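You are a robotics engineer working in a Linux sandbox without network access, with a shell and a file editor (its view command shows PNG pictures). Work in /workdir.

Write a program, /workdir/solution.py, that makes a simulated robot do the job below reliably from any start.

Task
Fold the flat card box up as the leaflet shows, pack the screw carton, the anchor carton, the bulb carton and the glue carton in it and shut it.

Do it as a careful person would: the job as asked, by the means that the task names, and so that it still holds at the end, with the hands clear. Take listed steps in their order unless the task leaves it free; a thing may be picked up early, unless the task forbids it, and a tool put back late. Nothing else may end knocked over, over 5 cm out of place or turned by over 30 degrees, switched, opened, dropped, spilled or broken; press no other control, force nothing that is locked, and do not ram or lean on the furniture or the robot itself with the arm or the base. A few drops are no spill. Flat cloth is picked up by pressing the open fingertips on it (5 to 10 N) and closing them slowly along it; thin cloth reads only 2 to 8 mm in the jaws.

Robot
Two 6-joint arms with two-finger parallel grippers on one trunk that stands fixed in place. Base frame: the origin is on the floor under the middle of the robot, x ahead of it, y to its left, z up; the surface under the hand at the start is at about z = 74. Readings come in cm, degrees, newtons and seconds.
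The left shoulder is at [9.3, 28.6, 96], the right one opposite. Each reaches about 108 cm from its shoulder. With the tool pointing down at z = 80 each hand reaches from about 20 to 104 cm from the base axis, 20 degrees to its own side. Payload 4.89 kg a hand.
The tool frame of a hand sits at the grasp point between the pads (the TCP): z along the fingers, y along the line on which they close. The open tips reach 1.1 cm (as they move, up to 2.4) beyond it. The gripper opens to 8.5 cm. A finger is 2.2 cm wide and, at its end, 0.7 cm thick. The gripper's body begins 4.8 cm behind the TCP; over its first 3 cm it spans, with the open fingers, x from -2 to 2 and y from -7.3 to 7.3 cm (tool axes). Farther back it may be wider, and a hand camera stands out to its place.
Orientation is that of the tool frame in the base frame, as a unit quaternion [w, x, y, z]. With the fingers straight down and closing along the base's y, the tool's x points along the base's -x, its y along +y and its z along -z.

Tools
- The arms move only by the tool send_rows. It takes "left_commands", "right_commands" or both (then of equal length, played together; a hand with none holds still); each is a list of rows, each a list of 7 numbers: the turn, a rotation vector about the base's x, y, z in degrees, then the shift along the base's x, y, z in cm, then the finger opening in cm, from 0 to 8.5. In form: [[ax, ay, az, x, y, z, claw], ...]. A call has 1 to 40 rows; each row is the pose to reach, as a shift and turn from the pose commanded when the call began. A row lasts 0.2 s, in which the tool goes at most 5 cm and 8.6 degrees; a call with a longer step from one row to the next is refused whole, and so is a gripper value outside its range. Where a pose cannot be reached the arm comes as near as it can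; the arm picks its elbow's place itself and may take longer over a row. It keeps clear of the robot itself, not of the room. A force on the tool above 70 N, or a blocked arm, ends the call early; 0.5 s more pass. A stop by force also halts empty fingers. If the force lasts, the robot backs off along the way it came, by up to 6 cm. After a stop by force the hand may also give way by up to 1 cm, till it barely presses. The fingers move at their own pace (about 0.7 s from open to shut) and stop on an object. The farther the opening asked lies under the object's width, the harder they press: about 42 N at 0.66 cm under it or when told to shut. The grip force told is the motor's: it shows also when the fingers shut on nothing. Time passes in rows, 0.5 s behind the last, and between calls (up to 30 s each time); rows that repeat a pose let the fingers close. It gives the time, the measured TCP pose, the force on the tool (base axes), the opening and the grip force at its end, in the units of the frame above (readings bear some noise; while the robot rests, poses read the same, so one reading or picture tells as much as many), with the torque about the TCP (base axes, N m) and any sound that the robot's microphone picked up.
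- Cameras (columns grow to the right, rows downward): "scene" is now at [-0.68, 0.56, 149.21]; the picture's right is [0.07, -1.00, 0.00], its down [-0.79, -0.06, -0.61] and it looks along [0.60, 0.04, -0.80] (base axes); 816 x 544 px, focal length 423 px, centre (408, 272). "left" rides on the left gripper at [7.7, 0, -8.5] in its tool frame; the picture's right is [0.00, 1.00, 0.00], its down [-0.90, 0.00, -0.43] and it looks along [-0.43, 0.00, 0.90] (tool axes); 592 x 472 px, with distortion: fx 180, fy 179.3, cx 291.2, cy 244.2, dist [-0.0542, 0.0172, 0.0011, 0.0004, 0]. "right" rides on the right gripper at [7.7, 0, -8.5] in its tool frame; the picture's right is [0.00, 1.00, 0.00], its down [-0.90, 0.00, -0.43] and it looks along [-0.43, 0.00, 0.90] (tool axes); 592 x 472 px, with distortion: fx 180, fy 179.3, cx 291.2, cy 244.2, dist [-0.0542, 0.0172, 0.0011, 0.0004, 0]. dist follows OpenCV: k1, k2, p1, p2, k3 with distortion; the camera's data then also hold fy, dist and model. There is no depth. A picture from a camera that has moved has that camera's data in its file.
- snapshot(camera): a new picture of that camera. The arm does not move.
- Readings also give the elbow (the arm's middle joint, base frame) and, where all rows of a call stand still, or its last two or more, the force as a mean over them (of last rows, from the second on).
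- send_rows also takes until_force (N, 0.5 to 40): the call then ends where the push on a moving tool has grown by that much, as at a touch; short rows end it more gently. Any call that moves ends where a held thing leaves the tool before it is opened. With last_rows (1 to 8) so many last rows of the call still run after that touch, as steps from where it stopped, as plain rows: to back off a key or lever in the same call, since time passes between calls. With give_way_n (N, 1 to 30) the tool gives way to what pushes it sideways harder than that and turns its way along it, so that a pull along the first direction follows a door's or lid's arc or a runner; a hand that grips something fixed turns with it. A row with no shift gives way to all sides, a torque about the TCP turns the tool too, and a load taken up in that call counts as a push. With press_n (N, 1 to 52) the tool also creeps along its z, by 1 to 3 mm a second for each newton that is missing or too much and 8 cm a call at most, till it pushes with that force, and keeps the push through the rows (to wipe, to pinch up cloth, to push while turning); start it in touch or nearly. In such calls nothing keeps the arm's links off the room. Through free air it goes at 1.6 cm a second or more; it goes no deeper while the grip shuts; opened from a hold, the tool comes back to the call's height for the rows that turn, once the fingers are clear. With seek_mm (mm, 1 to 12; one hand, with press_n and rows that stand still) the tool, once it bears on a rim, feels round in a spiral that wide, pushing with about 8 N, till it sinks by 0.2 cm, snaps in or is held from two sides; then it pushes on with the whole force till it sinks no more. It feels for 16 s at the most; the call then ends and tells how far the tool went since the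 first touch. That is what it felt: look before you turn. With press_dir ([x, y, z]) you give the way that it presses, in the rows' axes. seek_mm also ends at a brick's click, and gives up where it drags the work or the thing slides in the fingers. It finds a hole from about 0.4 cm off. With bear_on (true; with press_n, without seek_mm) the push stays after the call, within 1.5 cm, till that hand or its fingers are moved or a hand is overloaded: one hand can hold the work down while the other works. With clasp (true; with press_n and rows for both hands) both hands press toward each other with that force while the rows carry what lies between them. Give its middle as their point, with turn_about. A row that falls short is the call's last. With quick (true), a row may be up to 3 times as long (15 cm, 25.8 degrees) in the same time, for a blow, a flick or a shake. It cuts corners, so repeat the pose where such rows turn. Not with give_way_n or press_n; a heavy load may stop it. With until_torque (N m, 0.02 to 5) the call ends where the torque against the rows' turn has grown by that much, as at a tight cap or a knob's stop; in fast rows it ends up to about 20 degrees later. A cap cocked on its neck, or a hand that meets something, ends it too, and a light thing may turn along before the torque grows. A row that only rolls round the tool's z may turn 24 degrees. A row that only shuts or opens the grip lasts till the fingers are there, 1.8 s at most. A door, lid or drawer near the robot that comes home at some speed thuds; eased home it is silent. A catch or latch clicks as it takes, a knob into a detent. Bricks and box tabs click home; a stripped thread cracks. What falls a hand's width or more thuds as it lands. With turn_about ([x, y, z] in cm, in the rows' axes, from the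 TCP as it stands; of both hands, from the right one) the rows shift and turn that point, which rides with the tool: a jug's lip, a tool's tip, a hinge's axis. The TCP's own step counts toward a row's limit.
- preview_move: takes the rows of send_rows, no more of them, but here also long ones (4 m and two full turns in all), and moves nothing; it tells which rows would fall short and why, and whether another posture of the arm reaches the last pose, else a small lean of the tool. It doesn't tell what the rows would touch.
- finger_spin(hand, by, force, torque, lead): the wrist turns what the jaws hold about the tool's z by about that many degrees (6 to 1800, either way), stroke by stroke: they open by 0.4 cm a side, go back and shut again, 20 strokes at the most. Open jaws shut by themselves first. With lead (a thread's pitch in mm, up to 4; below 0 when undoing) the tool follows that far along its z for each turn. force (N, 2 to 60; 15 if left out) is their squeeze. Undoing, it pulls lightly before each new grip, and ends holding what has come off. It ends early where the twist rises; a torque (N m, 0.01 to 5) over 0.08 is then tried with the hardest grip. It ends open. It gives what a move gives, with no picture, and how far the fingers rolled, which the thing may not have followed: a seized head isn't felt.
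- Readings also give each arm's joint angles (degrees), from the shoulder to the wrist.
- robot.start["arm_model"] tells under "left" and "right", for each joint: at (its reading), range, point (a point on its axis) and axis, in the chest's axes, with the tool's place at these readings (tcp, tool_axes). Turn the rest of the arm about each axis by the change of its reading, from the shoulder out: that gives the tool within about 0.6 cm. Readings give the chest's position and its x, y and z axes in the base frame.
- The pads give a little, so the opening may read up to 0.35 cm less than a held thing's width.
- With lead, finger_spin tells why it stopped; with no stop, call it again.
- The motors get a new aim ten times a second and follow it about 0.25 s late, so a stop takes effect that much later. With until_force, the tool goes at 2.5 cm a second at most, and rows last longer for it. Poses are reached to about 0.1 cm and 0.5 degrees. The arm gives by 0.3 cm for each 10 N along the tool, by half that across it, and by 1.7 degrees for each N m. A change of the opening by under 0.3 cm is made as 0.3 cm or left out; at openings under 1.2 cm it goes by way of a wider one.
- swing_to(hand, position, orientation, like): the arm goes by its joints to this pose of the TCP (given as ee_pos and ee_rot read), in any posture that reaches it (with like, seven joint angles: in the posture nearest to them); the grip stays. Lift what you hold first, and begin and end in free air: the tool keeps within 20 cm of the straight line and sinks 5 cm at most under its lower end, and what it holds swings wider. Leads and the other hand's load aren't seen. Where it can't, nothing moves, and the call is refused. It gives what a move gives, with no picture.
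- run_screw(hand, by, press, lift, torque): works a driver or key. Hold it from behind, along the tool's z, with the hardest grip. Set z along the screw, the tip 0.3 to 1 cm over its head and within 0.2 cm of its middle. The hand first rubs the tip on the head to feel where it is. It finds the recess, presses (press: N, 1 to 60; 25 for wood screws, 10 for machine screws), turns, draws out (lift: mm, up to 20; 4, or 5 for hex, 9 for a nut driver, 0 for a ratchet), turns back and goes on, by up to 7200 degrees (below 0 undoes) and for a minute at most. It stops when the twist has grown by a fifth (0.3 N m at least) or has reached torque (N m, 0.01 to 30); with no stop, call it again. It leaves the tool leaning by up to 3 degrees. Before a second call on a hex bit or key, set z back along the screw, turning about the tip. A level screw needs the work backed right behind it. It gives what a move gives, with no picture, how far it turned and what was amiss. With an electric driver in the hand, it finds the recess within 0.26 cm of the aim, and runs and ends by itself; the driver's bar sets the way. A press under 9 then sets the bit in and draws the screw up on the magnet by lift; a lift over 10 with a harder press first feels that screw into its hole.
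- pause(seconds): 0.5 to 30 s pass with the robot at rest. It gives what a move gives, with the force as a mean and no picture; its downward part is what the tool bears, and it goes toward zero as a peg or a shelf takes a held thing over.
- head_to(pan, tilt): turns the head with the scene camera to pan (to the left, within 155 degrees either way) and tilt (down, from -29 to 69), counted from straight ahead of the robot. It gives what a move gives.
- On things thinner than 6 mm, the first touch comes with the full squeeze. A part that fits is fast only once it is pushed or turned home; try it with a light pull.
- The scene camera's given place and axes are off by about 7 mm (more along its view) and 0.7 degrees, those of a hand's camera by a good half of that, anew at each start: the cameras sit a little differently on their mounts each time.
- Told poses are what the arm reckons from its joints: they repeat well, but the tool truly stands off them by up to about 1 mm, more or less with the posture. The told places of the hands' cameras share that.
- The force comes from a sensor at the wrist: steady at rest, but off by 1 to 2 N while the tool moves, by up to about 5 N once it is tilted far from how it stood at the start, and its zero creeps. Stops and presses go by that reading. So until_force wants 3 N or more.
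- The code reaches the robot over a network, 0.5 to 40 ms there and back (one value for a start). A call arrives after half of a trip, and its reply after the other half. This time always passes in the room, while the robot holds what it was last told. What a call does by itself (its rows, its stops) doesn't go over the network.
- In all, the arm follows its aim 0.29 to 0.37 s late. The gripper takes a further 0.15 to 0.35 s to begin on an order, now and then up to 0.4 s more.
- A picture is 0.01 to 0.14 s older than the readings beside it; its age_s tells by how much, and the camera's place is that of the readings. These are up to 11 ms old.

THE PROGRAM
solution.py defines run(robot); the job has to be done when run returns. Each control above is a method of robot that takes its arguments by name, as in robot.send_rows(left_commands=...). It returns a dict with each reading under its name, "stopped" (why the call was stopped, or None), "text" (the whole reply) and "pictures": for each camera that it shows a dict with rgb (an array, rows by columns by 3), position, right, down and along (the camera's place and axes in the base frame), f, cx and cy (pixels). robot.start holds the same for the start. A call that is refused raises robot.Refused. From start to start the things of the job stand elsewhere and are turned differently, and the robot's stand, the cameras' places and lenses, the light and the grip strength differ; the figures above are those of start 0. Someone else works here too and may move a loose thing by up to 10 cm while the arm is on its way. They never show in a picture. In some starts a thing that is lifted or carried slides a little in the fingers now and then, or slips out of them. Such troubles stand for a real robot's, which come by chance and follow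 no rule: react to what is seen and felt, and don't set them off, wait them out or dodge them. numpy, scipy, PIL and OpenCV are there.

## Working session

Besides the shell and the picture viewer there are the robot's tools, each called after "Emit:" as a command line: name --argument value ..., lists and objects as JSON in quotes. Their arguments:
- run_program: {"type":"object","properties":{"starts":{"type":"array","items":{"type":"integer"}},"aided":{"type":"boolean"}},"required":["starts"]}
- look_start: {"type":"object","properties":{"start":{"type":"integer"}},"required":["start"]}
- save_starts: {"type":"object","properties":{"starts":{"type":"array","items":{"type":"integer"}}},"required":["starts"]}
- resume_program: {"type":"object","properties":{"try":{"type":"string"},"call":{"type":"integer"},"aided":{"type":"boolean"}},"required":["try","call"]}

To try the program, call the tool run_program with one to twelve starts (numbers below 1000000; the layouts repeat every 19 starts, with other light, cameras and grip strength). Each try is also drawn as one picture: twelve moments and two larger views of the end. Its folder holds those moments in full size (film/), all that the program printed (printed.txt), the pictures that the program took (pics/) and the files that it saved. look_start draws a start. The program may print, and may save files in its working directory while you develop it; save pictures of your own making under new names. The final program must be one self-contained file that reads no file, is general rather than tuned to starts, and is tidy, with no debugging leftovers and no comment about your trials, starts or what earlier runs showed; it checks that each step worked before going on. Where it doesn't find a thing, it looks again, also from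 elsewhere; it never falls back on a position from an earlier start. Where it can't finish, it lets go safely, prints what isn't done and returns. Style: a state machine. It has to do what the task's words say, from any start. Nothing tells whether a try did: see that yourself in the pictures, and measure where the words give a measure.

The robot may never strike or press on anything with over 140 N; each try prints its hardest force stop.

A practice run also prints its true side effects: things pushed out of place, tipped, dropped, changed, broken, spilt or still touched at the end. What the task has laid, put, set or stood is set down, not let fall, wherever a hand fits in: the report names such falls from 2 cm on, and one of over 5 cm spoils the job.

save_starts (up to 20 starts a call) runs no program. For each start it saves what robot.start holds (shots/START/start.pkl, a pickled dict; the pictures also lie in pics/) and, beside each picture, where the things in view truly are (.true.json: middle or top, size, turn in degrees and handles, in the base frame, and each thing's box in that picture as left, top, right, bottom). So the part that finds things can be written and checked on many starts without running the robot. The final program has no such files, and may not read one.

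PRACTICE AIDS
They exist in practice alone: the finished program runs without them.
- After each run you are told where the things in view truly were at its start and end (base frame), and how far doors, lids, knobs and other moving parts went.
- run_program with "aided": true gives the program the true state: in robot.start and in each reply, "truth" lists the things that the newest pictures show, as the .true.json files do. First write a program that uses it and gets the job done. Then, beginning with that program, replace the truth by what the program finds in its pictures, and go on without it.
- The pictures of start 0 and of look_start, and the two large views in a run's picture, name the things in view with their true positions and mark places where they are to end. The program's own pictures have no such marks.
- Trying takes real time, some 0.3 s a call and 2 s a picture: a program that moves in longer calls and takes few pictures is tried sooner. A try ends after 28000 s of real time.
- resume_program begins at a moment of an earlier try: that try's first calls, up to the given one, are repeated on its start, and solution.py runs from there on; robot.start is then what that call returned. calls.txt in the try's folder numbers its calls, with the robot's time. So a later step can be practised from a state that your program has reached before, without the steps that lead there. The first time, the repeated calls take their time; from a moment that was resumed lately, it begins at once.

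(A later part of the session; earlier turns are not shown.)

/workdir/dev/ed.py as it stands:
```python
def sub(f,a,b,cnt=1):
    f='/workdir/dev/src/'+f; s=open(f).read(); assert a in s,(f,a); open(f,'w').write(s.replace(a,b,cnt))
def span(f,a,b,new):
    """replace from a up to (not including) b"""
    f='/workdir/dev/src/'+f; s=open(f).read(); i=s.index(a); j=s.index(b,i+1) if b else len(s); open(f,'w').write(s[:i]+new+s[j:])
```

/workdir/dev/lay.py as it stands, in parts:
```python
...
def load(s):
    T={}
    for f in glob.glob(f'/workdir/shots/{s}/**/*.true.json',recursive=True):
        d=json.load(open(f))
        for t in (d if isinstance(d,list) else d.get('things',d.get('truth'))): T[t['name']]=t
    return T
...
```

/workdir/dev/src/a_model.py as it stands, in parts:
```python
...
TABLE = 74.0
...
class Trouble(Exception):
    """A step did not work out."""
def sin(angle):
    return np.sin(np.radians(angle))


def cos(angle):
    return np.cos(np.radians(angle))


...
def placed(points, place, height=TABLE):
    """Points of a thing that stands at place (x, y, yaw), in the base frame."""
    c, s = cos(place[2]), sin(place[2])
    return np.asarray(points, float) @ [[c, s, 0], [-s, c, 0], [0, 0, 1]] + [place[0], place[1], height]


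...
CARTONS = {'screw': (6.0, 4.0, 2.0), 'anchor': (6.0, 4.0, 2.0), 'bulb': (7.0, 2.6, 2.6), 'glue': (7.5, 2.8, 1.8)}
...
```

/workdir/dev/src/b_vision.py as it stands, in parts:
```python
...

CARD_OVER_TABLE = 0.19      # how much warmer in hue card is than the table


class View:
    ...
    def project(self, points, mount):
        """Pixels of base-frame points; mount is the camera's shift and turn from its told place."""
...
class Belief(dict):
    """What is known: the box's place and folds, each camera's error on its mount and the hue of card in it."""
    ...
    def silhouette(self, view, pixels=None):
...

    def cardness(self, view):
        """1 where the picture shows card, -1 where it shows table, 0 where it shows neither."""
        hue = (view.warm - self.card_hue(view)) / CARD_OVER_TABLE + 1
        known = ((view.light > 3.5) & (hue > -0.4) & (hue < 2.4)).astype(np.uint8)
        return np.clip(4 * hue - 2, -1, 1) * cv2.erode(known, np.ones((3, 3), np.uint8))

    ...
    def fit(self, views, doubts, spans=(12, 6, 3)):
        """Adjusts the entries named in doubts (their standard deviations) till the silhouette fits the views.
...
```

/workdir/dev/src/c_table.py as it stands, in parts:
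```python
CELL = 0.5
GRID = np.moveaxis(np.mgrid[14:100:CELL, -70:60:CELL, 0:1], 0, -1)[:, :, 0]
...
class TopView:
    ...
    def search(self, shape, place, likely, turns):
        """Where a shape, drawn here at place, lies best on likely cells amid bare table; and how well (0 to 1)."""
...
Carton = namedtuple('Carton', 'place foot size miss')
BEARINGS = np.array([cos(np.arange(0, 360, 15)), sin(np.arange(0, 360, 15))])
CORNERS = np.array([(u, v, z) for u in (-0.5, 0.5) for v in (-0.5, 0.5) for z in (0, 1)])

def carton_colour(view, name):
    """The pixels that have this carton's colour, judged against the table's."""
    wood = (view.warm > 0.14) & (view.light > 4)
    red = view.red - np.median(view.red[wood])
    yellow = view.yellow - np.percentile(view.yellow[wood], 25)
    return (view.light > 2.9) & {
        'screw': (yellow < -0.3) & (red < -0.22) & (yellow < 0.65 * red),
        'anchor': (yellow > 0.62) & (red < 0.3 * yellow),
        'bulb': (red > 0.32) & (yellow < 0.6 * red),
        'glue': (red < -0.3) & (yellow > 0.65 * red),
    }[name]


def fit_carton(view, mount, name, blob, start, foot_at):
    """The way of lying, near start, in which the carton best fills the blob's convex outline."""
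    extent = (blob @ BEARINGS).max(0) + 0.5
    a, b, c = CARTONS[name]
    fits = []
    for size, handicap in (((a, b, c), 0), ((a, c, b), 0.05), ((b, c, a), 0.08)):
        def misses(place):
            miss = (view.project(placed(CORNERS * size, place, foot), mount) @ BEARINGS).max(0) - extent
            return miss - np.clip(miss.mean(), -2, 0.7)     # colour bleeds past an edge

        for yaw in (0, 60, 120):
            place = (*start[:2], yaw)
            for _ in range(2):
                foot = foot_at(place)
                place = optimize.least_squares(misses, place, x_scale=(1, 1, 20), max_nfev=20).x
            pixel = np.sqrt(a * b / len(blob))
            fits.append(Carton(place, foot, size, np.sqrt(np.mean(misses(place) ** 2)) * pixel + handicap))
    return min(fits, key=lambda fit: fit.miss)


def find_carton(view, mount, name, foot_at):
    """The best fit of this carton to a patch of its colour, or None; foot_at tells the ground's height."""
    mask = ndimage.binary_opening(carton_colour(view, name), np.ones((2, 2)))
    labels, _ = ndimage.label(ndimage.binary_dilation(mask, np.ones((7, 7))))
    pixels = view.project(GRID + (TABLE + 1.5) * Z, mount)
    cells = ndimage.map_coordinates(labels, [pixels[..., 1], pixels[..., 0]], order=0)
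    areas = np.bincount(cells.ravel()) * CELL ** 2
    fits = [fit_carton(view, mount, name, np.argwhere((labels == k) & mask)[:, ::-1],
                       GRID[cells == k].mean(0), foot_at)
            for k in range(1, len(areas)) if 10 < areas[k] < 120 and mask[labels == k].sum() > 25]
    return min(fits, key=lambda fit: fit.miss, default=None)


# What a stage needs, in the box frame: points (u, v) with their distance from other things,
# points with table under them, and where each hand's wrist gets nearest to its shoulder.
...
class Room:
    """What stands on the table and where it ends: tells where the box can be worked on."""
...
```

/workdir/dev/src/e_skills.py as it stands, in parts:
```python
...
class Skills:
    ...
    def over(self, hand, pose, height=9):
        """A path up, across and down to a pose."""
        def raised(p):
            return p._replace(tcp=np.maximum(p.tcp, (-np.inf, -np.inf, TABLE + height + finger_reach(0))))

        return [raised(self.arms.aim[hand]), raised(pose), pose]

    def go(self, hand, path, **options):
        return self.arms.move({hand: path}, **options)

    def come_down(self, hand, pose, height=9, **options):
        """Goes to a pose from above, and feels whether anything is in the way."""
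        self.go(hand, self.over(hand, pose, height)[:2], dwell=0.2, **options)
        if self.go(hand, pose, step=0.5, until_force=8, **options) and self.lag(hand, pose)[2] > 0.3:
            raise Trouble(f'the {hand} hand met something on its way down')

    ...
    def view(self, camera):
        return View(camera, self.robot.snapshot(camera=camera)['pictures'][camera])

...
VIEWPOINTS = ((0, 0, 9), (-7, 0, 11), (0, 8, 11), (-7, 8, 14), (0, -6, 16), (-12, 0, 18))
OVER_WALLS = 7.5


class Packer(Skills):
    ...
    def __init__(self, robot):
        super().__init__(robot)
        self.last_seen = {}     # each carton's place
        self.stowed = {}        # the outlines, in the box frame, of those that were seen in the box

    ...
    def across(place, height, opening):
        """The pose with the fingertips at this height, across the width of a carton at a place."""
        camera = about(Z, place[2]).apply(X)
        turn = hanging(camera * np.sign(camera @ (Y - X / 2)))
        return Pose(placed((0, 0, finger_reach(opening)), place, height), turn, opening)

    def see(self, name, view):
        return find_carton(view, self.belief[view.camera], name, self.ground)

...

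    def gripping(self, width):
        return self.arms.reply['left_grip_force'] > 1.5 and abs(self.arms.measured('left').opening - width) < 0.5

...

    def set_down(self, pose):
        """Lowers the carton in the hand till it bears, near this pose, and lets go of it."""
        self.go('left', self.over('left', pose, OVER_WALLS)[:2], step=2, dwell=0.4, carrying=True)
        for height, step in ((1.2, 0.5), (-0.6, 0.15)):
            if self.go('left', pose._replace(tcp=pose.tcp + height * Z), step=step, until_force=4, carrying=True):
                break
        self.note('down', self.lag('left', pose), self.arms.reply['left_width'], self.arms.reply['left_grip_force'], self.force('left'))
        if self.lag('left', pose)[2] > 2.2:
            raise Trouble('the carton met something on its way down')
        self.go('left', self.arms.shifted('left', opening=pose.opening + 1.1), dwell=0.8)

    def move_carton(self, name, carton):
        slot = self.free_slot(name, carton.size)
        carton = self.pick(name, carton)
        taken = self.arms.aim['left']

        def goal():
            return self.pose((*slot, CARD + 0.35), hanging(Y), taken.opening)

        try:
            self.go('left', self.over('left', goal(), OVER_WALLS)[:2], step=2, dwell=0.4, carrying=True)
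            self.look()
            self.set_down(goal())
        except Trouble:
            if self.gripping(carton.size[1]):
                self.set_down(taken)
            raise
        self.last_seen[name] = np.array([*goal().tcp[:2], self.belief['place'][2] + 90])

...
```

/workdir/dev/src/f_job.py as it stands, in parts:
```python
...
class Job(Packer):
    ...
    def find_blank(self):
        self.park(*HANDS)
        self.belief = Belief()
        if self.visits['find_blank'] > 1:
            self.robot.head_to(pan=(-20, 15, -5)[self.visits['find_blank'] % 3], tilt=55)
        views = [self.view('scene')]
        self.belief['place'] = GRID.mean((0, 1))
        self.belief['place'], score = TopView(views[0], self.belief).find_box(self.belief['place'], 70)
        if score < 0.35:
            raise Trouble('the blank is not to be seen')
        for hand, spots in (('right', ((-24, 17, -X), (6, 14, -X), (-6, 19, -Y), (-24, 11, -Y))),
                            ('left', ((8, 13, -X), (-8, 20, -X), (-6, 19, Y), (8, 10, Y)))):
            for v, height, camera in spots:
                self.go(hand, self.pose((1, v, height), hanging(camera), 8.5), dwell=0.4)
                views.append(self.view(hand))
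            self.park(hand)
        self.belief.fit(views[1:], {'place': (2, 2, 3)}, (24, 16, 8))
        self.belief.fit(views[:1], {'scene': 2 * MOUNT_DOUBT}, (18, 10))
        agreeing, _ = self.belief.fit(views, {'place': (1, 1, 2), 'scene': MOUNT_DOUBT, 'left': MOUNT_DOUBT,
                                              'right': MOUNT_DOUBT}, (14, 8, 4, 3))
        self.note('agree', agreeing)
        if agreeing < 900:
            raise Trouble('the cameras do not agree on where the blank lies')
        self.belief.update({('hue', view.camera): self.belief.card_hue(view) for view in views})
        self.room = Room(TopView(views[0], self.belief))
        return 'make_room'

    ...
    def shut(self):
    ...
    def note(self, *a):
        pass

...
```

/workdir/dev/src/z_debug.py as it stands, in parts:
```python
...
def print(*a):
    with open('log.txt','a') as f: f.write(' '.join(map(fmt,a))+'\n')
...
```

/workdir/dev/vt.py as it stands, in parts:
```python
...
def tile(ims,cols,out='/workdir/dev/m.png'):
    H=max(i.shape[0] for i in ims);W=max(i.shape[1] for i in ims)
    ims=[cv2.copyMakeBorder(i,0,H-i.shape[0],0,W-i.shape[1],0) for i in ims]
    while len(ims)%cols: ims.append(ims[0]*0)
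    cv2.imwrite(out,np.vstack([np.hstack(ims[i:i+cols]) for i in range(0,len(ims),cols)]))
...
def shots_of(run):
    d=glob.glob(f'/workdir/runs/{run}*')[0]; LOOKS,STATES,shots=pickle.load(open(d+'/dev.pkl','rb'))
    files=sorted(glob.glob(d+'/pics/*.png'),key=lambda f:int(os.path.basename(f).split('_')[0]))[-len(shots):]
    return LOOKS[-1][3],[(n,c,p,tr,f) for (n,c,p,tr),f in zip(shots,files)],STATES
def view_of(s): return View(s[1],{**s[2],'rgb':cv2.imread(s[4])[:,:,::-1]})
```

View /workdir/dev/m.png

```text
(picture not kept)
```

```bash
cd /workdir/dev; cat > t6.py <<'E'
from vt import *
import sys
from collections import defaultdict
D=defaultdict(list)
for run in sys.argv[1:]:
    B,S,_=shots_of(run); n=0
    for s in S:
        if s[1]!='left': continue
        v=None
        for t in s[3]:
            name=t['name'].split()[0]
            if name not in CARTONS or np.linalg.norm(np.array(t['centre'])-s[2]['position'])>36: continue
            v=v or view_of(s); wood=(v.warm>0.14)&(v.light>4); r0=np.median(v.red[wood]); y0=np.percentile(v.yellow[wood],25); l0=np.median(v.light[wood])
            sz=np.array(CARTONS[name]); px=v.project(placed(CORNERS*sz,(*t['centre'][:2],t['yaw']),t['centre'][2]-sz[2]/2),B['left'])
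            m=cv2.fillConvexPoly(np.zeros(v.red.shape,np.uint8),cv2.convexHull(px.round().astype(np.int32)),1); m=cv2.erode(m,np.ones((3,3)))>0
            D[run,name].append(np.c_[v.red[m]-r0,v.yellow[m]-y0,v.light[m]-l0])
        if v is not None:
            D[run,'all'].append(np.c_[v.red[::5,::5].ravel()-r0,v.yellow[::5,::5].ravel()-y0,v.light[::5,::5].ravel()-l0]); D[run,'ref'].append([[r0,y0,l0]])
    R=np.concatenate(D[run,'ref']); print(run,R.min(0),R.max(0))
ims=[]
for run in sys.argv[1:]:
  for lo,hi in ((-3,-0.7),(-0.7,3)):
    im=np.full((400,300,3),255,np.uint8)
    for name,c in (('all',(170,170,170)),('anchor',(0,190,230)),('bulb',(0,0,255)),('glue',(0,170,0)),('screw',(255,0,0))):
        if D[run,name]:
            d=np.concatenate(D[run,name]); d=d[(d[:,2]>lo)&(d[:,2]<hi)]; d=d[np.random.permutation(len(d))[:20000 if name=='all' else 1500]]
            im[np.clip(270-d[:,1]*150,0,399).astype(int),np.clip(150+d[:,0]*150,0,299).astype(int)]=c
    for k in np.arange(-1,2,0.25): cv2.line(im,(0,int(270-k*150)),(300 if k==0 else 8,int(270-k*150)),0); cv2.line(im,(int(150+k*150),400),(int(150+k*150),0 if k==0 else 392),0)
    ims.append(im)
tile(ims,4)
E
python t6.py 046_start16 046_start12
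```

```text
046_start16 [0.2  0.12 4.4 ] [0.32 0.41 4.93]
046_start12 [0.12 0.17 4.61] [0.21 0.34 4.95]
```

View /workdir/dev/m.png

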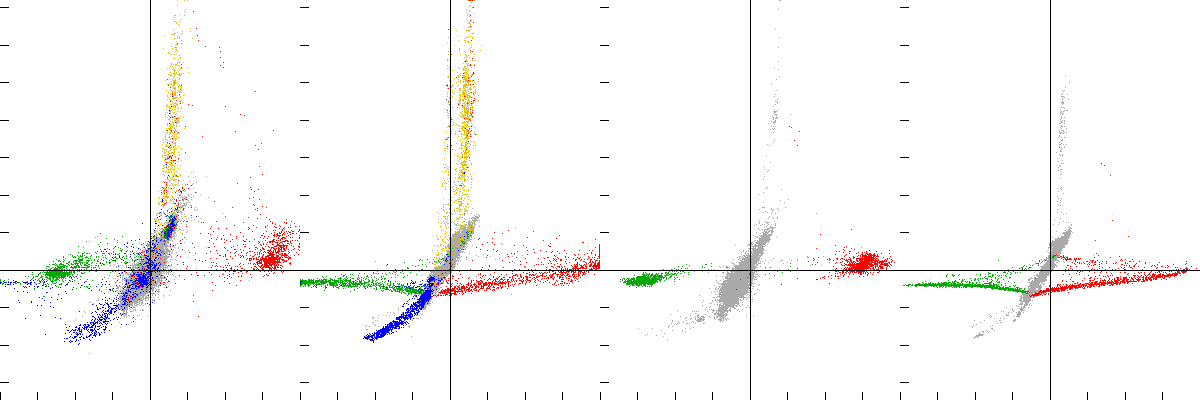

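```bash
cd /workdir/dev; python - <<'E'
from ed import *
span('c_table.py',"def carton_colour","def fit_carton",'''def carton_masks(view, white, name):
    """The pixels that have this carton's colour; and the same along with white print and glare."""
    red, yellow = view.red - white[0], view.yellow - white[1]
    hue, spread, paleness = CARTON_COLOURS[name]
    strength = np.hypot(red, yellow)
    coloured = ((red * cos(hue) + yellow * sin(hue) > strength * cos(spread))
                & (strength > paleness + 4.5 / np.exp(view.light)))
    coloured = ndimage.binary_opening(coloured, np.ones((2, 2)))
    glare = (red * cos(52) + yellow * sin(52) < 0.08) & (view.light > np.median(view.light[view.light > 4]))
    return coloured, coloured | ndimage.binary_opening(glare & (strength < 0.2), np.ones((3, 3)))


''')
sub('c_table.py',"BEARINGS =","""# Each carton's hue (0 is red, 90 yellow), how far it may stray, and the least strength of colour that counts.
CARTON_COLOURS = {'screw': (222, 25, 0.05), 'anchor': (86, 15, 0.4), 'bulb': (8, 22, 0.2), 'glue': (168, 27, 0.1)}
BEARINGS =""")
span('c_table.py',"def find_carton","# What a stage",'''def find_carton(view, mount, white, name, foot_at):
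    """The best fit of this carton to a patch of its colour, or None; foot_at tells the ground's height."""
    pixels = view.project(GRID + (TABLE + 1.5) * Z, mount)
    masks, fits = carton_masks(view, white, name), []
    for mask in masks:
        labels, _ = ndimage.label(ndimage.binary_dilation(mask, np.ones((7, 7))))
        cells = ndimage.map_coordinates(labels, [pixels[..., 1], pixels[..., 0]], order=0)
        areas = np.bincount(cells.ravel()) * CELL ** 2
        fits += [fit_carton(view, mount, name, np.argwhere((labels == k) & mask)[:, ::-1],
                            GRID[cells == k].mean(0), foot_at)
                 for k in range(1, len(areas)) if 10 < areas[k] < 120 and masks[0][labels == k].sum() > 25]
    return min(fits, key=lambda fit: fit.miss, default=None)


''')
sub('b_vision.py',"    def cardness(",'''    def white(self, view):
        """The red and the yellow that white has in this view, judged by the card."""
        card = (self.silhouette(view) > 0) & (self.cardness(view) > 0.5) & (view.light > 4.2)
        return np.median([view.red[card], view.yellow[card]], axis=1) - CARD_OVER_WHITE

    def cardness(''')
sub('b_vision.py',"than the table\n","than the table\nCARD_OVER_WHITE = (0.22, 0.35)      # how much redder and yellower it is than white\n")
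sub('f_job.py',"        self.room = Room(","        self.white = self.belief.white(views[-1])\n        self.room = Room(")
sub('e_skills.py',"        self.last_seen = {} ","        self.white = None       # in the left hand's camera\n        self.last_seen = {} ")
span('e_skills.py',"    def see(self","    def gripping",'''    def see(self, name, pose):
        """Looks for a carton from a pose of the left hand."""
        self.go('left', self.over('left', pose, OVER_WALLS), dwell=0.4)
        carton = find_carton(self.view('left'), self.belief['left'], self.white, name, self.ground)
        self.note(name, carton)
        return carton

    def sightings(self, name):
        """Rough places of a carton: where it was let go, then what shows from high over the table."""
        if name in self.put:
            yield self.put[name]
        for x, y, _ in (self.room.board, self.belief['place'], (40, 25, 0), (65, 25, 0)):
            carton = self.see(name, self.across((x, y, 0), TABLE + 20, 8.5))
            if carton:
                yield carton.place

    def locate(self, name):
        """Looks at a carton from near by, and from other sides if its outline is not clear."""
        for place in self.sightings(name):
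            for x, y, height in VIEWPOINTS:
                carton = self.see(name, self.across(place + (x, y, 0), TABLE + height, 8))
                if carton and carton.miss < CLEAR_OUTLINE:
                    return carton
        raise Trouble(f'the {name} carton is not to be seen')

    def pick(self, name, carton):
        """Grips a carton after a last look from just above it, and tells how it lay."""
        for _ in range(3):
            aimed, seen = carton, self.see(name, self.across(carton.place, TABLE + 6.5, carton.size[1] + 2.2))
            if seen and seen.miss < CLEAR_OUTLINE:
                carton = seen
            if np.linalg.norm((carton.place - aimed.place)[:2]) < 1.5:
                break
        width = carton.size[1]
        self.come_down('left', self.across(carton.place, carton.foot + 0.35, width + 2.2), 6)
        self.go('left', self.across(carton.place, carton.foot + 0.35, width - 0.3), step=0.3, dwell=0.8)
        self.note('grip', self.arms.reply['left_width'], self.arms.reply['left_grip_force'])
        if not self.gripping(width):
            raise Trouble(f'the fingers missed the {name} carton')
        return carton

''')
E
cat > t6.py <<'E'
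from vt import *
import sys
for run in sys.argv[1:]:
    L=pickle.load(open(glob.glob(f'/workdir/runs/{run}*')[0]+'/dev.pkl','rb')); st=pickle.loads(L[1][1][2]); B0=Belief(st[1]); board=st[2]['board']
    B,S,_=shots_of(run); W=B0.white(view_of(S[8])); print(run,W); out={}
    for s in S[9:]:
        if s[1]!='left': continue
        v=None
        for t in s[3]:
            name=t['name'].split()[0]
            if name not in CARTONS or np.linalg.norm((np.array(t['centre'])-s[2]['position'])[:2])>16: continue
            if len(out.get(name,[]))>9 and name!='screw': continue
            v=v or view_of(s); c=find_carton(v,B['left'],W,name,lambda p:t['centre'][2]-CARTONS[name][2]/2)
            out.setdefault(name,[]).append(f"{s[0]}:"+(f"m{c.miss:.2f}/e{np.linalg.norm(c.place[:2]-t['centre'][:2]):.1f}/{(c.place[2]-t['yaw']+90)%180-90:.0f}" if c else '-'))
    for k,o in out.items(): print(' ',k,*o)
E
python t6.py 046_start16
```

```text
046_start16 [0.06 0.07]
  glue 28:- 37:- 62:- 86:- 108:- 128:- 151:m0.07/e0.1/-0 157:- 172:- 177:m0.59/e0.9/-16
  bulb 108:- 128:- 151:m1.36/e2.7/-42 177:- 247:m0.10/e0.1/-2 274:m0.07/e0.1/-1 292:m0.07/e0.1/-1 303:- 337:- 352:m0.05/e0.2/1
  screw 342:m0.15/e0.4/0 344:m0.33/e0.7/2 346:m0.31/e0.5/-1 350:m0.20/e0.1/-1 352:m0.18/e0.2/0 358:m0.16/e0.1/0 365:m0.18/e0.1/-0 375:m0.19/e0.2/-0 382:m0.17/e0.2/0 409:- 416:m0.34/e0.4/-0
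  anchor 342:m0.16/e0.1/-1 350:m0.72/e1.9/23 352:m0.15/e0.1/1 367:m0.17/e0.1/-1 369:m0.18/e0.2/-1 384:m0.13/e0.2/-0 386:m0.14/e0.2/0 392:m0.05/e0.2/-0 399:m0.08/e0.1/1 409:m0.19/e0.3/2
```

```bash
cd /workdir/dev; grep -n "last_seen\|0.35:" src/*.py | cut -c1-150; python - <<'E'
from ed import *
sub('e_skills.py',"self.last_seen = {}     # each carton's place","self.put = {}           # where each carton was set down")
sub('e_skills.py',"self.last_seen[name]","self.put[name]",9)
sub('e_skills.py',"OVER_WALLS = 7.5","OVER_WALLS = 7.5\nCLEAR_OUTLINE = 0.3     # cm by which a carton's outline may miss its picture")
sub('e_skills.py',"def set_down(self, pose):","def set_down(self, pose, leeway):")
sub('e_skills.py',"near this pose, and","at most leeway over this pose, and")
sub('e_skills.py',"[2] > 2.2:","[2] > leeway:")
sub('e_skills.py',"self.set_down(goal())","self.set_down(goal(), 1.2)")
sub('e_skills.py',"self.set_down(taken)","self.set_down(taken, 4)")
sub('e_skills.py',"        taken = self.arms.aim['left']\n","        taken = self.arms.aim['left']\n        self.put.pop(name, None)\n")
E
cat > S <<'E'
#!/usr/bin/env python
import sys,glob,re,os,time
n=sys.argv[1] if len(sys.argv)>1 else sorted(os.listdir('/workdir/runs'))[-1][:3]; print(time.strftime('%H:%M'))
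for d in sorted(glob.glob(f'/workdir/runs/{n}*')):
    out=[]; mm=0; k=0
    for l in open(d+'/log.txt' if os.path.exists(d+'/log.txt') else d+'/printed.txt'):
        l=l.strip()
        if l.startswith('=='):
            st=l.split()
            if st[1] in('fold_sides','roll_front','fold_lid_panels','pack','shut'): out.append(f'|{st[1][-5:]}{st[2]}')
        elif l.startswith('look'):
            m=float(re.search(r' m(\d\.\d+)',l)[1]); mm=max(mm,m); o=re.search(r'off\((.*?)\)',l); o=[abs(float(x or 0)) for x in o[1].replace('-','').split(',')] if o else [0]*3
            bad=[f'{a}={b}/{c}' for a,b,c in re.findall(r'(\S+)=(-?\d+)/(-?\d+)',l) if abs(int(b)-int(c))>9]
            if bad or m>0.11 or max(o[:2])>0.35 or o[2]>1: out.append(f"[{l.split()[1]} m{m} {' '.join(bad)}"+(f' off{o}' if max(o[:2])>0.35 or o[2]>1 else '')+']')
        elif re.match('(screw|anchor|bulb|glue) ',l): out.append(l[0]+(l.split(' m')[-1].replace('0.','.') if ' m' in l else '-'))
        elif l.startswith('grip'): out.append('G'+l.split()[2][:-1])
        elif l.startswith('down'): out.append('D'+l.split(')')[0].split(',')[-1])
        elif l.startswith(('lift','over','rocked','pinched','goal')): out.append(l[0].upper() if l[0]!='g' else 'slide')
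        elif l.startswith(('agree','.')): pass
        else:
            k+=1
            if k<7 or l.startswith(('END','Not')): out.append('<'+l[:150].replace('The box is folded, packed and shut.','OK')+'>')
    print('#',os.path.basename(d),f'maxm{mm}',' '.join(out)[:1300])
E
chmod +x S; python build.py
```

```text
src/e_skills.py:389:        self.last_seen = {}     # each carton's place
src/e_skills.py:493:        self.last_seen[name] = np.array([*goal().tcp[:2], self.belief['place'][2] + 90])
src/e_skills.py:504:        self.last_seen[name] = carton.place
src/f_job.py:44:        if score < 0.35:
src/f_job.py:236:        if score < 0.35:
```

Emit:
run_program --starts '[12,5,7,3,0,6]' --aided true

```text
start 12: the program ran to its end; ended at 826 s after 369 calls; force stops 0; side effects: none; picture: runs/048_start12/film.png
truly, at the start (base frame, cm): flat card box middle [50.4, -10.4, 74.1], turned 171.0 degrees; screw carton middle [75.3, 26.7, 75.9], turned -68.0 degrees; flat card box inside top [50.4, -10.6, 74.3], turned 171.0 degrees; anchor carton middle [68.7, 23.7, 75.9], turned -65.0 degrees; bulb carton middle [62.2, 20.7, 76.2], turned -62.0 degrees; glue carton middle [55.6, 17.7, 75.8], turned -68.0 degrees; flat card box left side middle [62.0, -12.2, 74.1], turned to 0.0 degrees (shut 90.0, open 0.0); flat card box back wall middle [48.6, -22.5, 74.1], turned to -0.0 degrees (shut 90.0, open 0.0); flat card box left back ear middle [60.1, -24.2, 74.1], turned to 0.0 degrees (shut 90.0, open 0.0); flat card box front wall middle [52.3, 1.7, 74.1], turned to -0.0 degrees (shut 90.0, open 0.0); goods board middle [65.5, 22.2, 74.4], turned -65.0 degrees; flat card box left front ear middle [63.8, -0.1, 74.1], turned to -0.0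 degrees (shut 90.0, open 0.0); flat card box right side middle [38.8, -8.7, 74.1], turned to 0.0 degrees (shut 90.0, open 0.0); flat card box wall top middle [52.7, 4.5, 74.1], turned to -0.0 degrees (shut 90.0, open 0.0); flat card box right back ear middle [37.0, -20.7, 74.1], turned to 0.0 degrees (shut 90.0, open 0.0); flat card box inner wall middle [53.1, 7.3, 74.1], turned to 0.0 degrees (shut 90.0, open 0.0)
truly, at the end (base frame, cm): flat card box middle [50.1, -12.6, 74.1], turned -176.0 degrees; flat card box back wall middle [50.7, -22.4, 76.7], turned to 87.5 degrees (shut 90.0, open 0.0); flat card box right lid wing middle [41.5, -13.5, 77.2], turned to 94.0 degrees (shut 90.0, open 0.0); flat card box lid middle [50.1, -13.3, 79.2], turned to 92.6 degrees (shut 90.0, open 0.0); flat card box right side middle [40.9, -13.2, 76.7], turned to 89.9 degrees (shut 90.0, open 0.0)
truly, parts that move: flat card box left side turns from 90 (shut) to 0 (open) degrees: 0 at the start, 0 to 157.9 on the way, 90.2 at the end; flat card box back wall turns from 90 (shut) to 0 (open) degrees: -0 at the start, -0 to 90.5 on the way, 87.5 at the end; flat card box left back ear turns from 90 (shut) to 0 (open) degrees: 0 at the start, -68.8 to 154.9 on the way, 89.5 at the end; flat card box front wall turns from 90 (shut) to 0 (open) degrees: -0 at the start, -0 to 90.7 on the way, 89.5 at the end; flat card box left front ear turns from 90 (shut) to 0 (open) degrees: -0 at the start, -68.8 to 156.6 on the way, 89.6 at the end; flat card box right side turns from 90 (shut) to 0 (open) degrees: 0 at the start, 0 to 157.2 on the way, 89.9 at the end; flat card box wall top turns from 90 (shut) to 0 (open) degrees: -0 at the start, -0 to 96.9 on the way, 94.8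 at the end; flat card box right back ear turns from 90 (shut) to 0 (open) degrees: 0 at the start, -66.4 to 156.1 on the way, 89.5 at the end

start 5: the program ran to its end; ended at 1102 s after 531 calls; force stops 0; side effects: none; picture: runs/048_start5/film.png
truly, at the start (base frame, cm): flat card box middle [43.6, -9.9, 74.1], turned -179.0 degrees; screw carton middle [39.4, 19.9, 75.9], turned 121.0 degrees; flat card box inside top [43.6, -10.1, 74.3], turned -179.0 degrees; anchor carton middle [45.4, 24.0, 75.9], turned 124.0 degrees; bulb carton middle [51.3, 28.0, 76.2], turned 127.0 degrees; glue carton middle [57.2, 32.1, 75.8], turned 121.0 degrees; box leaflet middle [70.5, -17.0, 87.3], turned -95.0 degrees; goods board middle [48.3, 26.0, 74.4], turned 124.0 degrees; flat card box left side middle [55.3, -9.7, 74.1], turned to 0.0 degrees (shut 90.0, open 0.0); flat card box left back ear middle [55.5, -21.9, 74.1], turned to 0.0 degrees (shut 90.0, open 0.0); flat card box back wall middle [43.8, -22.2, 74.1], turned to -0.0 degrees (shut 90.0, open 0.0); flat card box left front ear middle [55.1, 2.5, 74.1], turned to -0.0 degrees (shut 90.0, open 0.0); flat card box front wall middle [43.4, 2.3, 74.1], turned to -0.0 degrees (shut 90.0, open 0.0); flat card box left lid wing middle [54.7, -34.0, 74.1], turned to 0.0 degrees (shut 90.0, open 0.0); flat card box wall top middle [43.3, 5.2, 74.1], turned to -0.0 degrees (shut 90.0, open 0.0); flat card box lid middle [44.0, -33.9, 74.1], turned to 0.0 degrees (shut 90.0, open 0.0)
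truly, at the end (base frame, cm): flat card box middle [41.6, -18.1, 74.1], turned -166.0 degrees; screw carton middle [40.0, -23.1, 75.3], turned 104.0 degrees; flat card box inside top [41.6, -18.3, 74.3], turned -166.0 degrees; anchor carton middle [43.2, -13.6, 75.3], turned 104.0 degrees; bulb carton middle [45.8, -21.3, 75.6], turned 104.0 degrees; glue carton middle [37.5, -15.8, 75.2], turned 104.0 degrees; flat card box lid middle [42.3, -21.1, 84.7], turned to 61.0 degrees (shut 90.0, open 0.0); flat card box right lid wing middle [33.7, -21.8, 83.3], turned to 93.7 degrees (shut 90.0, open 0.0); flat card box right back ear middle [37.9, -28.8, 76.6], turned to 89.3 degrees (shut 90.0, open 0.0); flat card box back wall middle [44.1, -27.8, 76.7], turned to 82.2 degrees (shut 90.0, open 0.0); flat card box lid flap middle [40.0, -12.0, 90.8], turned to 19.3 degrees (shut 90.0, open 0.0); goods board middle [48.3, 26.0, 74.4], turned 124.0 degrees; flat card box left back ear middle [50.0, -25.6, 76.7], turned to 89.2 degrees (shut 90.0, open 0.0); flat card box left lid wing middle [50.2, -17.5, 83.3], turned to 94.6 degrees (shut 90.0, open 0.0); flat card box right side middle [32.8, -20.4, 76.7], turned to 91.3 degrees (shut 90.0, open 0.0); flat card box left side middle [50.4, -15.9, 76.7], turned to 90.7 degrees (shut 90.0, open 0.0)
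truly, parts that move: flat card box left side turns from 90 (shut) to 0 (open) degrees: 0 at the start, 0 to 158.8 on the way, 90.7 at the end; flat card box left back ear turns from 90 (shut) to 0 (open) degrees: 0 at the start, -71.5 to 153.9 on the way, 89.2 at the end; flat card box back wall turns from 90 (shut) to 0 (open) degrees: -0 at the start, -0 to 90.5 on the way, 82.2 at the end; flat card box left front ear turns from 90 (shut) to 0 (open) degrees: -0 at the start, -71.6 to 153.9 on the way, 89.6 at the end; flat card box front wall turns from 90 (shut) to 0 (open) degrees: -0 at the start, -0 to 90.5 on the way, 89.5 at the end; flat card box left lid wing turns from 90 (shut) to 0 (open) degrees: 0 at the start, 0 to 162.9 on the way, 94.6 at the end; flat card box wall top turns from 90 (shut) to 0 (open) degrees: -0 at the start, -0 to 98 on the way, 92.2 at the end; flat card box lid turns from 90 (shut) to 0 (open) degrees: 0 at the start, -2.7 to 91.7 on the way, 61 at the end

start 7: the program ran to its end; ended at 889 s after 400 calls; force stops 0; side effects: none; picture: runs/048_start7/film.png
truly, at the start (base frame, cm): flat card box middle [40.5, -15.7, 74.1], turned 180.0 degrees; screw carton middle [65.7, 25.3, 75.9], turned -65.0 degrees; flat card box inside top [40.5, -15.9, 74.3], turned 180.0 degrees; anchor carton middle [59.3, 22.0, 75.9], turned -62.0 degrees; bulb carton middle [52.9, 18.7, 76.2], turned -59.0 degrees; glue carton middle [46.5, 15.4, 75.8], turned -65.0 degrees; box leaflet middle [72.1, -18.5, 87.3], turned -99.0 degrees; flat card box left side middle [52.2, -15.8, 74.1], turned to 0.0 degrees (shut 90.0, open 0.0); goods board middle [56.1, 20.4, 74.4], turned -62.0 degrees; flat card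 box left front ear middle [52.2, -3.5, 74.1], turned to -0.0 degrees (shut 90.0, open 0.0); flat card box left back ear middle [52.2, -27.9, 74.1], turned to 0.0 degrees (shut 90.0, open 0.0); flat card box front wall middle [40.5, -3.5, 74.1], turned to -0.0 degrees (shut 90.0, open 0.0); flat card box back wall middle [40.5, -28.0, 74.1], turned to -0.0 degrees (shut 90.0, open 0.0); flat card box wall top middle [40.5, -0.6, 74.1], turned to -0.0 degrees (shut 90.0, open 0.0); flat card box inner wall middle [40.5, 2.2, 74.1], turned to 0.0 degrees (shut 90.0, open 0.0); flat card box left lid wing middle [51.2, -40.0, 74.1], turned to 0.0 degrees (shut 90.0, open 0.0)
truly, at the end (base frame, cm): flat card box back wall middle [45.7, -33.0, 76.7], turned to 87.5 degrees (shut 90.0, open 0.0); flat card box lid middle [44.2, -24.1, 79.2], turned to 92.5 degrees (shut 90.0, open 0.0); flat card box right lid wing middle [35.7, -25.2, 77.2], turned to 93.8 degrees (shut 90.0, open 0.0); flat card box right side middle [35.0, -25.0, 76.7], turned to 90.1 degrees (shut 90.0, open 0.0); flat card box left side middle [53.1, -21.8, 76.7], turned to 90.1 degrees (shut 90.0, open 0.0); flat card box wall top middle [42.4, -14.2, 79.2], turned to 94.5 degrees (shut 90.0, open 0.0); goods board middle [56.1, 20.4, 74.4], turned -62.0 degrees; flat card box lid flap middle [42.6, -15.0, 77.1], turned to 87.1 degrees (shut 90.0, open 0.0); flat card box inner wall middle [42.5, -14.6, 76.7], turned to 84.7 degrees (shut 90.0, open 0.0); flat card box front wall middle [42.4, -13.9, 76.7], turned to 89.5 degrees (shut 90.0, open 0.0)
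truly, parts that move: flat card box left side turns from 90 (shut) to 0 (open) degrees: 0 at the start, 0 to 158.5 on the way, 90.1 at the end; flat card box left front ear turns from 90 (shut) to 0 (open) degrees: -0 at the start, -70.7 to 154.2 on the way, 89.6 at the end; flat card box left back ear turns from 90 (shut) to 0 (open) degrees: 0 at the start, -70.7 to 153.7 on the way, 89.5 at the end; flat card box front wall turns from 90 (shut) to 0 (open) degrees: -0 at the start, -0 to 90.7 on the way, 89.5 at the end; flat card box back wall turns from 90 (shut) to 0 (open) degrees: -0 at the start, -0 to 90.5 on the way, 87.5 at the end; flat card box wall top turns from 90 (shut) to 0 (open) degrees: -0 at the start, -0 to 97.9 on the way, 94.5 at the end; flat card box inner wall turns from 90 (shut) to 0 (open) degrees: 0 at the start, 0 to 109 on the way, 84.7 at the end; flat card box left lid wing turns from 90 (shut) to 0 (open) degrees: 0 at the start, 0 to 163 on the way, 95 at the end

start 3: the program ran to its end; ended at 863 s after 386 calls; force stops 0; side effects: none; picture: runs/048_start3/film.png
truly, at the start (base frame, cm): flat card box middle [54.8, -14.4, 74.1], turned 141.0 degrees; screw carton middle [48.7, 28.8, 75.9], turned 47.0 degrees; flat card box inside top [54.7, -14.6, 74.3], turned 141.0 degrees; anchor carton middle [54.2, 24.2, 75.9], turned 50.0 degrees; bulb carton middle [59.7, 19.6, 76.2], turned 53.0 degrees; glue carton middle [65.3, 15.0, 75.8], turned 47.0 degrees; goods board middle [57.0, 21.9, 74.4], turned 50.0 degrees; flat card box left side middle [63.9, -21.9, 74.1], turned to 0.0 degrees (shut 90.0, open 0.0); flat card box front wall middle [62.5, -5.0, 74.1], turned to -0.0 degrees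 (shut 90.0, open 0.0); flat card box wall top middle [64.4, -2.7, 74.1], turned to -0.0 degrees (shut 90.0, open 0.0); flat card box left front ear middle [71.6, -12.4, 74.1], turned to -0.0 degrees (shut 90.0, open 0.0); flat card box inner wall middle [66.2, -0.5, 74.1], turned to 0.0 degrees (shut 90.0, open 0.0); flat card box right side middle [45.7, -7.0, 74.1], turned to 0.0 degrees (shut 90.0, open 0.0); flat card box back wall middle [47.1, -23.9, 74.1], turned to -0.0 degrees (shut 90.0, open 0.0); box leaflet middle [85.3, -3.9, 87.3], turned -93.0 degrees; flat card box right front ear middle [53.5, 2.4, 74.1], turned to -0.0 degrees (shut 90.0, open 0.0)
truly, at the end (base frame, cm): flat card box back wall middle [49.9, -20.5, 76.7], turned to 87.5 degrees (shut 90.0, open 0.0); goods board middle [57.0, 21.9, 74.4], turned 50.0 degrees; flat card box lid middle [50.2, -11.4, 79.2], turned to 92.5 degrees (shut 90.0, open 0.0); flat card box right lid wing middle [41.7, -10.8, 77.2], turned to 94.3 degrees (shut 90.0, open 0.0)
truly, parts that move: flat card box left side turns from 90 (shut) to 0 (open) degrees: 0 at the start, 0 to 157.8 on the way, 90.4 at the end; flat card box front wall turns from 90 (shut) to 0 (open) degrees: -0 at the start, -0 to 90.5 on the way, 89.4 at the end; flat card box wall top turns from 90 (shut) to 0 (open) degrees: -0 at the start, -0 to 97.8 on the way, 90.3 at the end; flat card box left front ear turns from 90 (shut) to 0 (open) degrees: -0 at the start, -68.1 to 154.1 on the way, 89.6 at the end; flat card box inner wall turns from 90 (shut) to 0 (open) degrees: 0 at the start, 0 to 110.8 on the way, 88.9 at the end; flat card box right side turns from 90 (shut) to 0 (open) degrees: 0 at the start, 0 to 158.5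 on the way, 89.9 at the end; flat card box back wall turns from 90 (shut) to 0 (open) degrees: -0 at the start, -0 to 90.5 on the way, 87.5 at the end; flat card box right front ear turns from 90 (shut) to 0 (open) degrees: -0 at the start, -70.7 to 154.6 on the way, 89.6 at the end

start 0: the program ran to its end; ended at 945 s after 434 calls; force stops 0; side effects: none; picture: runs/048_start0/film.png
truly, at the start (base frame, cm): flat card box middle [48.1, -4.9, 74.1], turned -175.0 degrees; screw carton middle [75.0, 27.9, 75.9], turned -90.0 degrees; flat card box inside top [48.2, -5.1, 74.3], turned -175.0 degrees; anchor carton middle [67.9, 27.5, 75.9], turned -87.0 degrees; bulb carton middle [60.7, 27.1, 76.2], turned -84.0 degrees; glue carton middle [53.5, 26.7, 75.8], turned -90.0 degrees; flat card box left side middle [59.8, -4.0, 74.1], turned to 0.0 degrees (shut 90.0, open 0.0); flat card box left back ear middle [60.8, -16.1, 74.1], turned to 0.0 degrees (shut 90.0, open 0.0); flat card box back wall middle [49.2, -17.1, 74.1], turned to -0.0 degrees (shut 90.0, open 0.0); box leaflet middle [78.6, -17.1, 87.3], turned -96.0 degrees; flat card box left front ear middle [58.8, 8.2, 74.1], turned to -0.0 degrees (shut 90.0, open 0.0); flat card box front wall middle [47.1, 7.2, 74.1], turned to -0.0 degrees (shut 90.0, open 0.0); flat card box left lid wing middle [60.8, -28.3, 74.1], turned to 0.0 degrees (shut 90.0, open 0.0); flat card box right side middle [36.5, -5.9, 74.1], turned to 0.0 degrees (shut 90.0, open 0.0); flat card box right back ear middle [37.5, -18.0, 74.1], turned to 0.0 degrees (shut 90.0, open 0.0); flat card box lid middle [50.1, -28.8, 74.1], turned to 0.0 degrees (shut 90.0, open 0.0)
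truly, at the end (base frame, cm): goods board middle [64.3, 27.3, 74.4], turned -87.0 degrees; flat card box back wall middle [50.7, -13.9, 76.7], turned to 87.5 degrees (shut 90.0, open 0.0)
truly, parts that move: flat card box left side turns from 90 (shut) to 0 (open) degrees: 0 at the start, 0 to 157.7 on the way, 90.3 at the end; flat card box left back ear turns from 90 (shut) to 0 (open) degrees: 0 at the start, -68.1 to 157.5 on the way, 89.5 at the end; flat card box back wall turns from 90 (shut) to 0 (open) degrees: -0 at the start, -0 to 90.5 on the way, 87.5 at the end; flat card box left front ear turns from 90 (shut) to 0 (open) degrees: -0 at the start, -68.1 to 153.7 on the way, 89.6 at the end; flat card box front wall turns from 90 (shut) to 0 (open) degrees: -0 at the start, -0 to 90.6 on the way, 89.5 at the end; flat card box left lid wing turns from 90 (shut) to 0 (open) degrees: 0 at the start, 0 to 162.1 on the way, 94.9 at the end; flat card box right side turns from 90 (shut) to 0 (open) degrees: 0 at the start, 0 to 158.2 on the way, 90.4 at the end; flat card box right back ear turns from 90 (shut) to 0 (open) degrees: 0 at the start, -69.8 to 154.5 on the way, 89.5 at the end

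start 6: the program ran to its end; ended at 876 s after 397 calls; force stops 0; side effects: none; picture: runs/048_start6/film.png
truly, at the start (base frame, cm): flat card box middle [42.0, -18.3, 74.1], turned 167.0 degrees; screw carton middle [51.3, 18.3, 75.9], turned -111.0 degrees; flat card box inside top [42.0, -18.4, 74.3], turned 167.0 degrees; anchor carton middle [44.4, 20.6, 75.9], turned -108.0 degrees; bulb carton middle [37.6, 22.8, 76.2], turned -105.0 degrees; glue carton middle [30.8, 25.1, 75.8], turned -111.0 degrees; box leaflet middle [68.5, -22.6, 87.3], turned -94.0 degrees; flat card box left front ear middle [56.3, -9.0, 74.1], turned to -0.0 degrees (shut 90.0, open 0.0); flat card box left side middle [53.5, -21.0, 74.1], turned to 0.0 degrees (shut 90.0, open 0.0); flat card box front wall middle [44.9, -6.4, 74.1], turned to -0.0 degrees (shut 90.0, open 0.0); flat card box wall top middle [45.5, -3.6, 74.1], turned to -0.0 degrees (shut 90.0, open 0.0); flat card box inner wall middle [46.2, -0.8, 74.1], turned to 0.0 degrees (shut 90.0, open 0.0); flat card box left back ear middle [50.6, -32.8, 74.1], turned to 0.0 degrees (shut 90.0, open 0.0); goods board middle [41.0, 21.7, 74.4], turned -108.0 degrees; flat card box back wall middle [39.2, -30.2, 74.1], turned to -0.0 degrees (shut 90.0, open 0.0); flat card box right front ear middle [33.5, -3.7, 74.1], turned to -0.0 degrees (shut 90.0, open 0.0)
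truly, at the end (base frame, cm): goods board middle [41.0, 21.7, 74.4], turned -108.0 degrees; box leaflet middle [68.5, -22.6, 87.3], turned -94.0 degrees; flat card box wall top middle [48.9, 7.3, 79.2], turned to 94.8 degrees (shut 90.0, open 0.0); flat card box back wall middle [47.7, -11.8, 76.7], turned to 87.5 degrees (shut 90.0, open 0.0)
truly, parts that move: flat card box left front ear turns from 90 (shut) to 0 (open) degrees: -0 at the start, -69.2 to 153.6 on the way, 89.6 at the end; flat card box left side turns from 90 (shut) to 0 (open) degrees: 0 at the start, 0 to 158.1 on the way, 89.9 at the end; flat card box front wall turns from 90 (shut) to 0 (open) degrees: -0 at the start, -0 to 90.5 on the way, 89.5 at the end; flat card box wall top turns from 90 (shut) to 0 (open) degrees: -0 at the start, -0 to 97.8 on the way, 94.8 at the end; flat card box inner wall turns from 90 (shut) to 0 (open) degrees: 0 at the start, 0 to 109.8 on the way, 84.3 at the end; flat card box left back ear turns from 90 (shut) to 0 (open) degrees: 0 at the start, -69.1 to 154 on the way, 89.5 at the end; flat card box back wall turns from 90 (shut) to 0 (open) degrees: -0 at the start, -0 to 90.5 on the way, 87.5 at the end; flat card box right front ear turns from 90 (shut) to 0 (open) degrees: -0 at the start, -67.1 to 153.3 on the way, 89.6 at the end
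```

```bash
cd /workdir/dev; ./S
```

```text
11:22
# 048_start0 maxm0.07 |sides#29 O L <Setback in folding the sides up: the panel slipped off the finger> |sides#74 L O L O L |front#184 <! #195 ['heard: click, click']> R L P |anels#232 L O O slide L O |pack#322 s.18 s.15 s.14 G8.2 D-0.15 s.12 b.04 b.07 b.06 G11.1 D-0.16 b.07 a.35 a.05 a.05 G9.5 D-0.17 a.08 g.06 g.10 g.10 G11.6 D-0.04 g.03 |shut#398 <OK> <END #434 t=945>
# 048_start12 maxm0.07 |sides#29 L O L O L [#142 m0.04 WT=50/40 IW=9/20] |front#142 <! #154 ['heard: click, click']> R L P [#191 m0.04 LF=11/22] |anels#191 [#198 m0.06 LF=11/22] L O [#215 m0.07 LF=11/22] O L O [#255 m0.05 LF=27/64] |pack#255 s.25 s.10 s.09 G7.5 [#268 m0.05 LF=27/64] D-0.15 s.11 b.06 b.08 b.09 G7.5 [#287 m0.05 LF=27/64] D-0.08 b.06 a.25 a.51 a.11 a.28 G10.5 [#308 m0.06 LF=27/64] D-0.2 a.06 g.07 g.08 g.08 G7.4 [#327 m0.05 LF=27/64] D-0.09 g.05 |shut#333 [#344 m0.06 LF=27/64] [#348 m0.05 LF=27/64] <OK> <END #369 t=826>
# 048_start3 maxm0.06 |sides#47 L O L O L |front#159 <! #171 ['heard: click, click']> R L P [#208 m0.04 LF=11/23] |anels#208 [#215 m0.06 LF=11/23] L O [#232 m0.06 LF=11/23] L O L O |pack#275 s.08 s.13 s.13 G5.0 D-0.22 s.11 b.18 b.06 b.06 G6.3 D-0.06 b.06 a.08 a.10 a.10 G6.2 D-0.16 a.06 g.24 g.11 g.11 G6.4 D-0.14 g.04 |shut#351 <OK> <END #386 t=863>
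# 048_start5 maxm0.12 |sides#47 L O L O L [#156 m0.03 IW=23/13] |front#156 <! #167 ['heard: click, click']> R L P |anels#204 L O O slide L O [#293 m0.06 LF=25/66] |pack#293 s.12 s.12 s.11 G7.3 [#306 m0.05 LF=25/66] D-0.2 s.12 b.23 b.16 b.08 G7.4 [#325 m0.06 LF=25/66] D-0.08 b.07 a.08 a.51 a1.52 a.05 a.75 G7.8 [#348 m0.07 LF=25/66] D-0.2 a.07 g.22 g.09 g.09 G6.8 [#367 m0.06 LF=25/66] D-0.07 g.07 |shut#373 [#384 m0.08 LF=25/66] [#388 m0.12 LID=32/70 LF=25/66] [#404 m0.05 LF=60/25] [#415 m0.12 LID=29/60 LF=60/25] [#419 m0.08 LF=60/25] [#434 m0.1 LF=60/22] [#446 m0.11 LID=20/61 LF=60/22] [#450 m0.09 LF=60/22] [#465 m0.1 LF=60/21] [#477 m0.11 LID=18/61 LF=60/21] [#481 m0.09 LF=60/21] [#496 m0.11 LF=60/20] [#508 m0.11 LID=9/61 LF=60/20] [#512 m0.07 LF=60/20] [#527 m0.1 LF=60/19] <Not done: shutting the lid> <END #531 t=1102>
# 048_start6 maxm0.09 |sides#29 L O L O L |front#144 <! #156 ['heard: click, click']> R L P [#194 m0.05 LF=10/22] |anels#194 [#201 m0.06 LF=10/22] L O [#218 m0.07 LF=10/22] L O slide L O [#287 m0.06 LF=27/63] |pack#287 s.28 s.19 s.18 G5.5 [#300 m0.06 LF=27/63] D-0.16 s.16 b.06 b.08 b.07 G6.1 [#319 m0.06 LF=27/63] D-0.1 b.08 a.54 a.10 a.10 G5.0 [#338 m0.06 LF=27/63] D-0.07 a.09 g.10 g.13 g.12 G7.1 [#357 m0.06 LF=27/63] D-0.12 g.05 |shut#363 [#374 m0.07 LF=27/63] [#378 m0.09 LF=27/63] <OK> <END #397 t=876>
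# 048_start7 maxm0.07 |sides#38 L O L O L |front#151 <! #162 ['heard: click, click']> R L P [#199 m0.03 LF=10/23] |anels#199 [#206 m0.06 LF=10/23] L O [#222 m0.06 LF=10/23] O slide L O |pack#287 s.31 s.10 s.10 G7.3 D-0.22 s.15 b.08 b.15 b.08 G6.3 D-0.1 b.06 a.64 a.31 a.19 a.38 G6.1 D-0.11 a.07 g.10 g.13 g.13 G6.0 D-0.09 g.05 |shut#365 <OK> <END #400 t=889>
```

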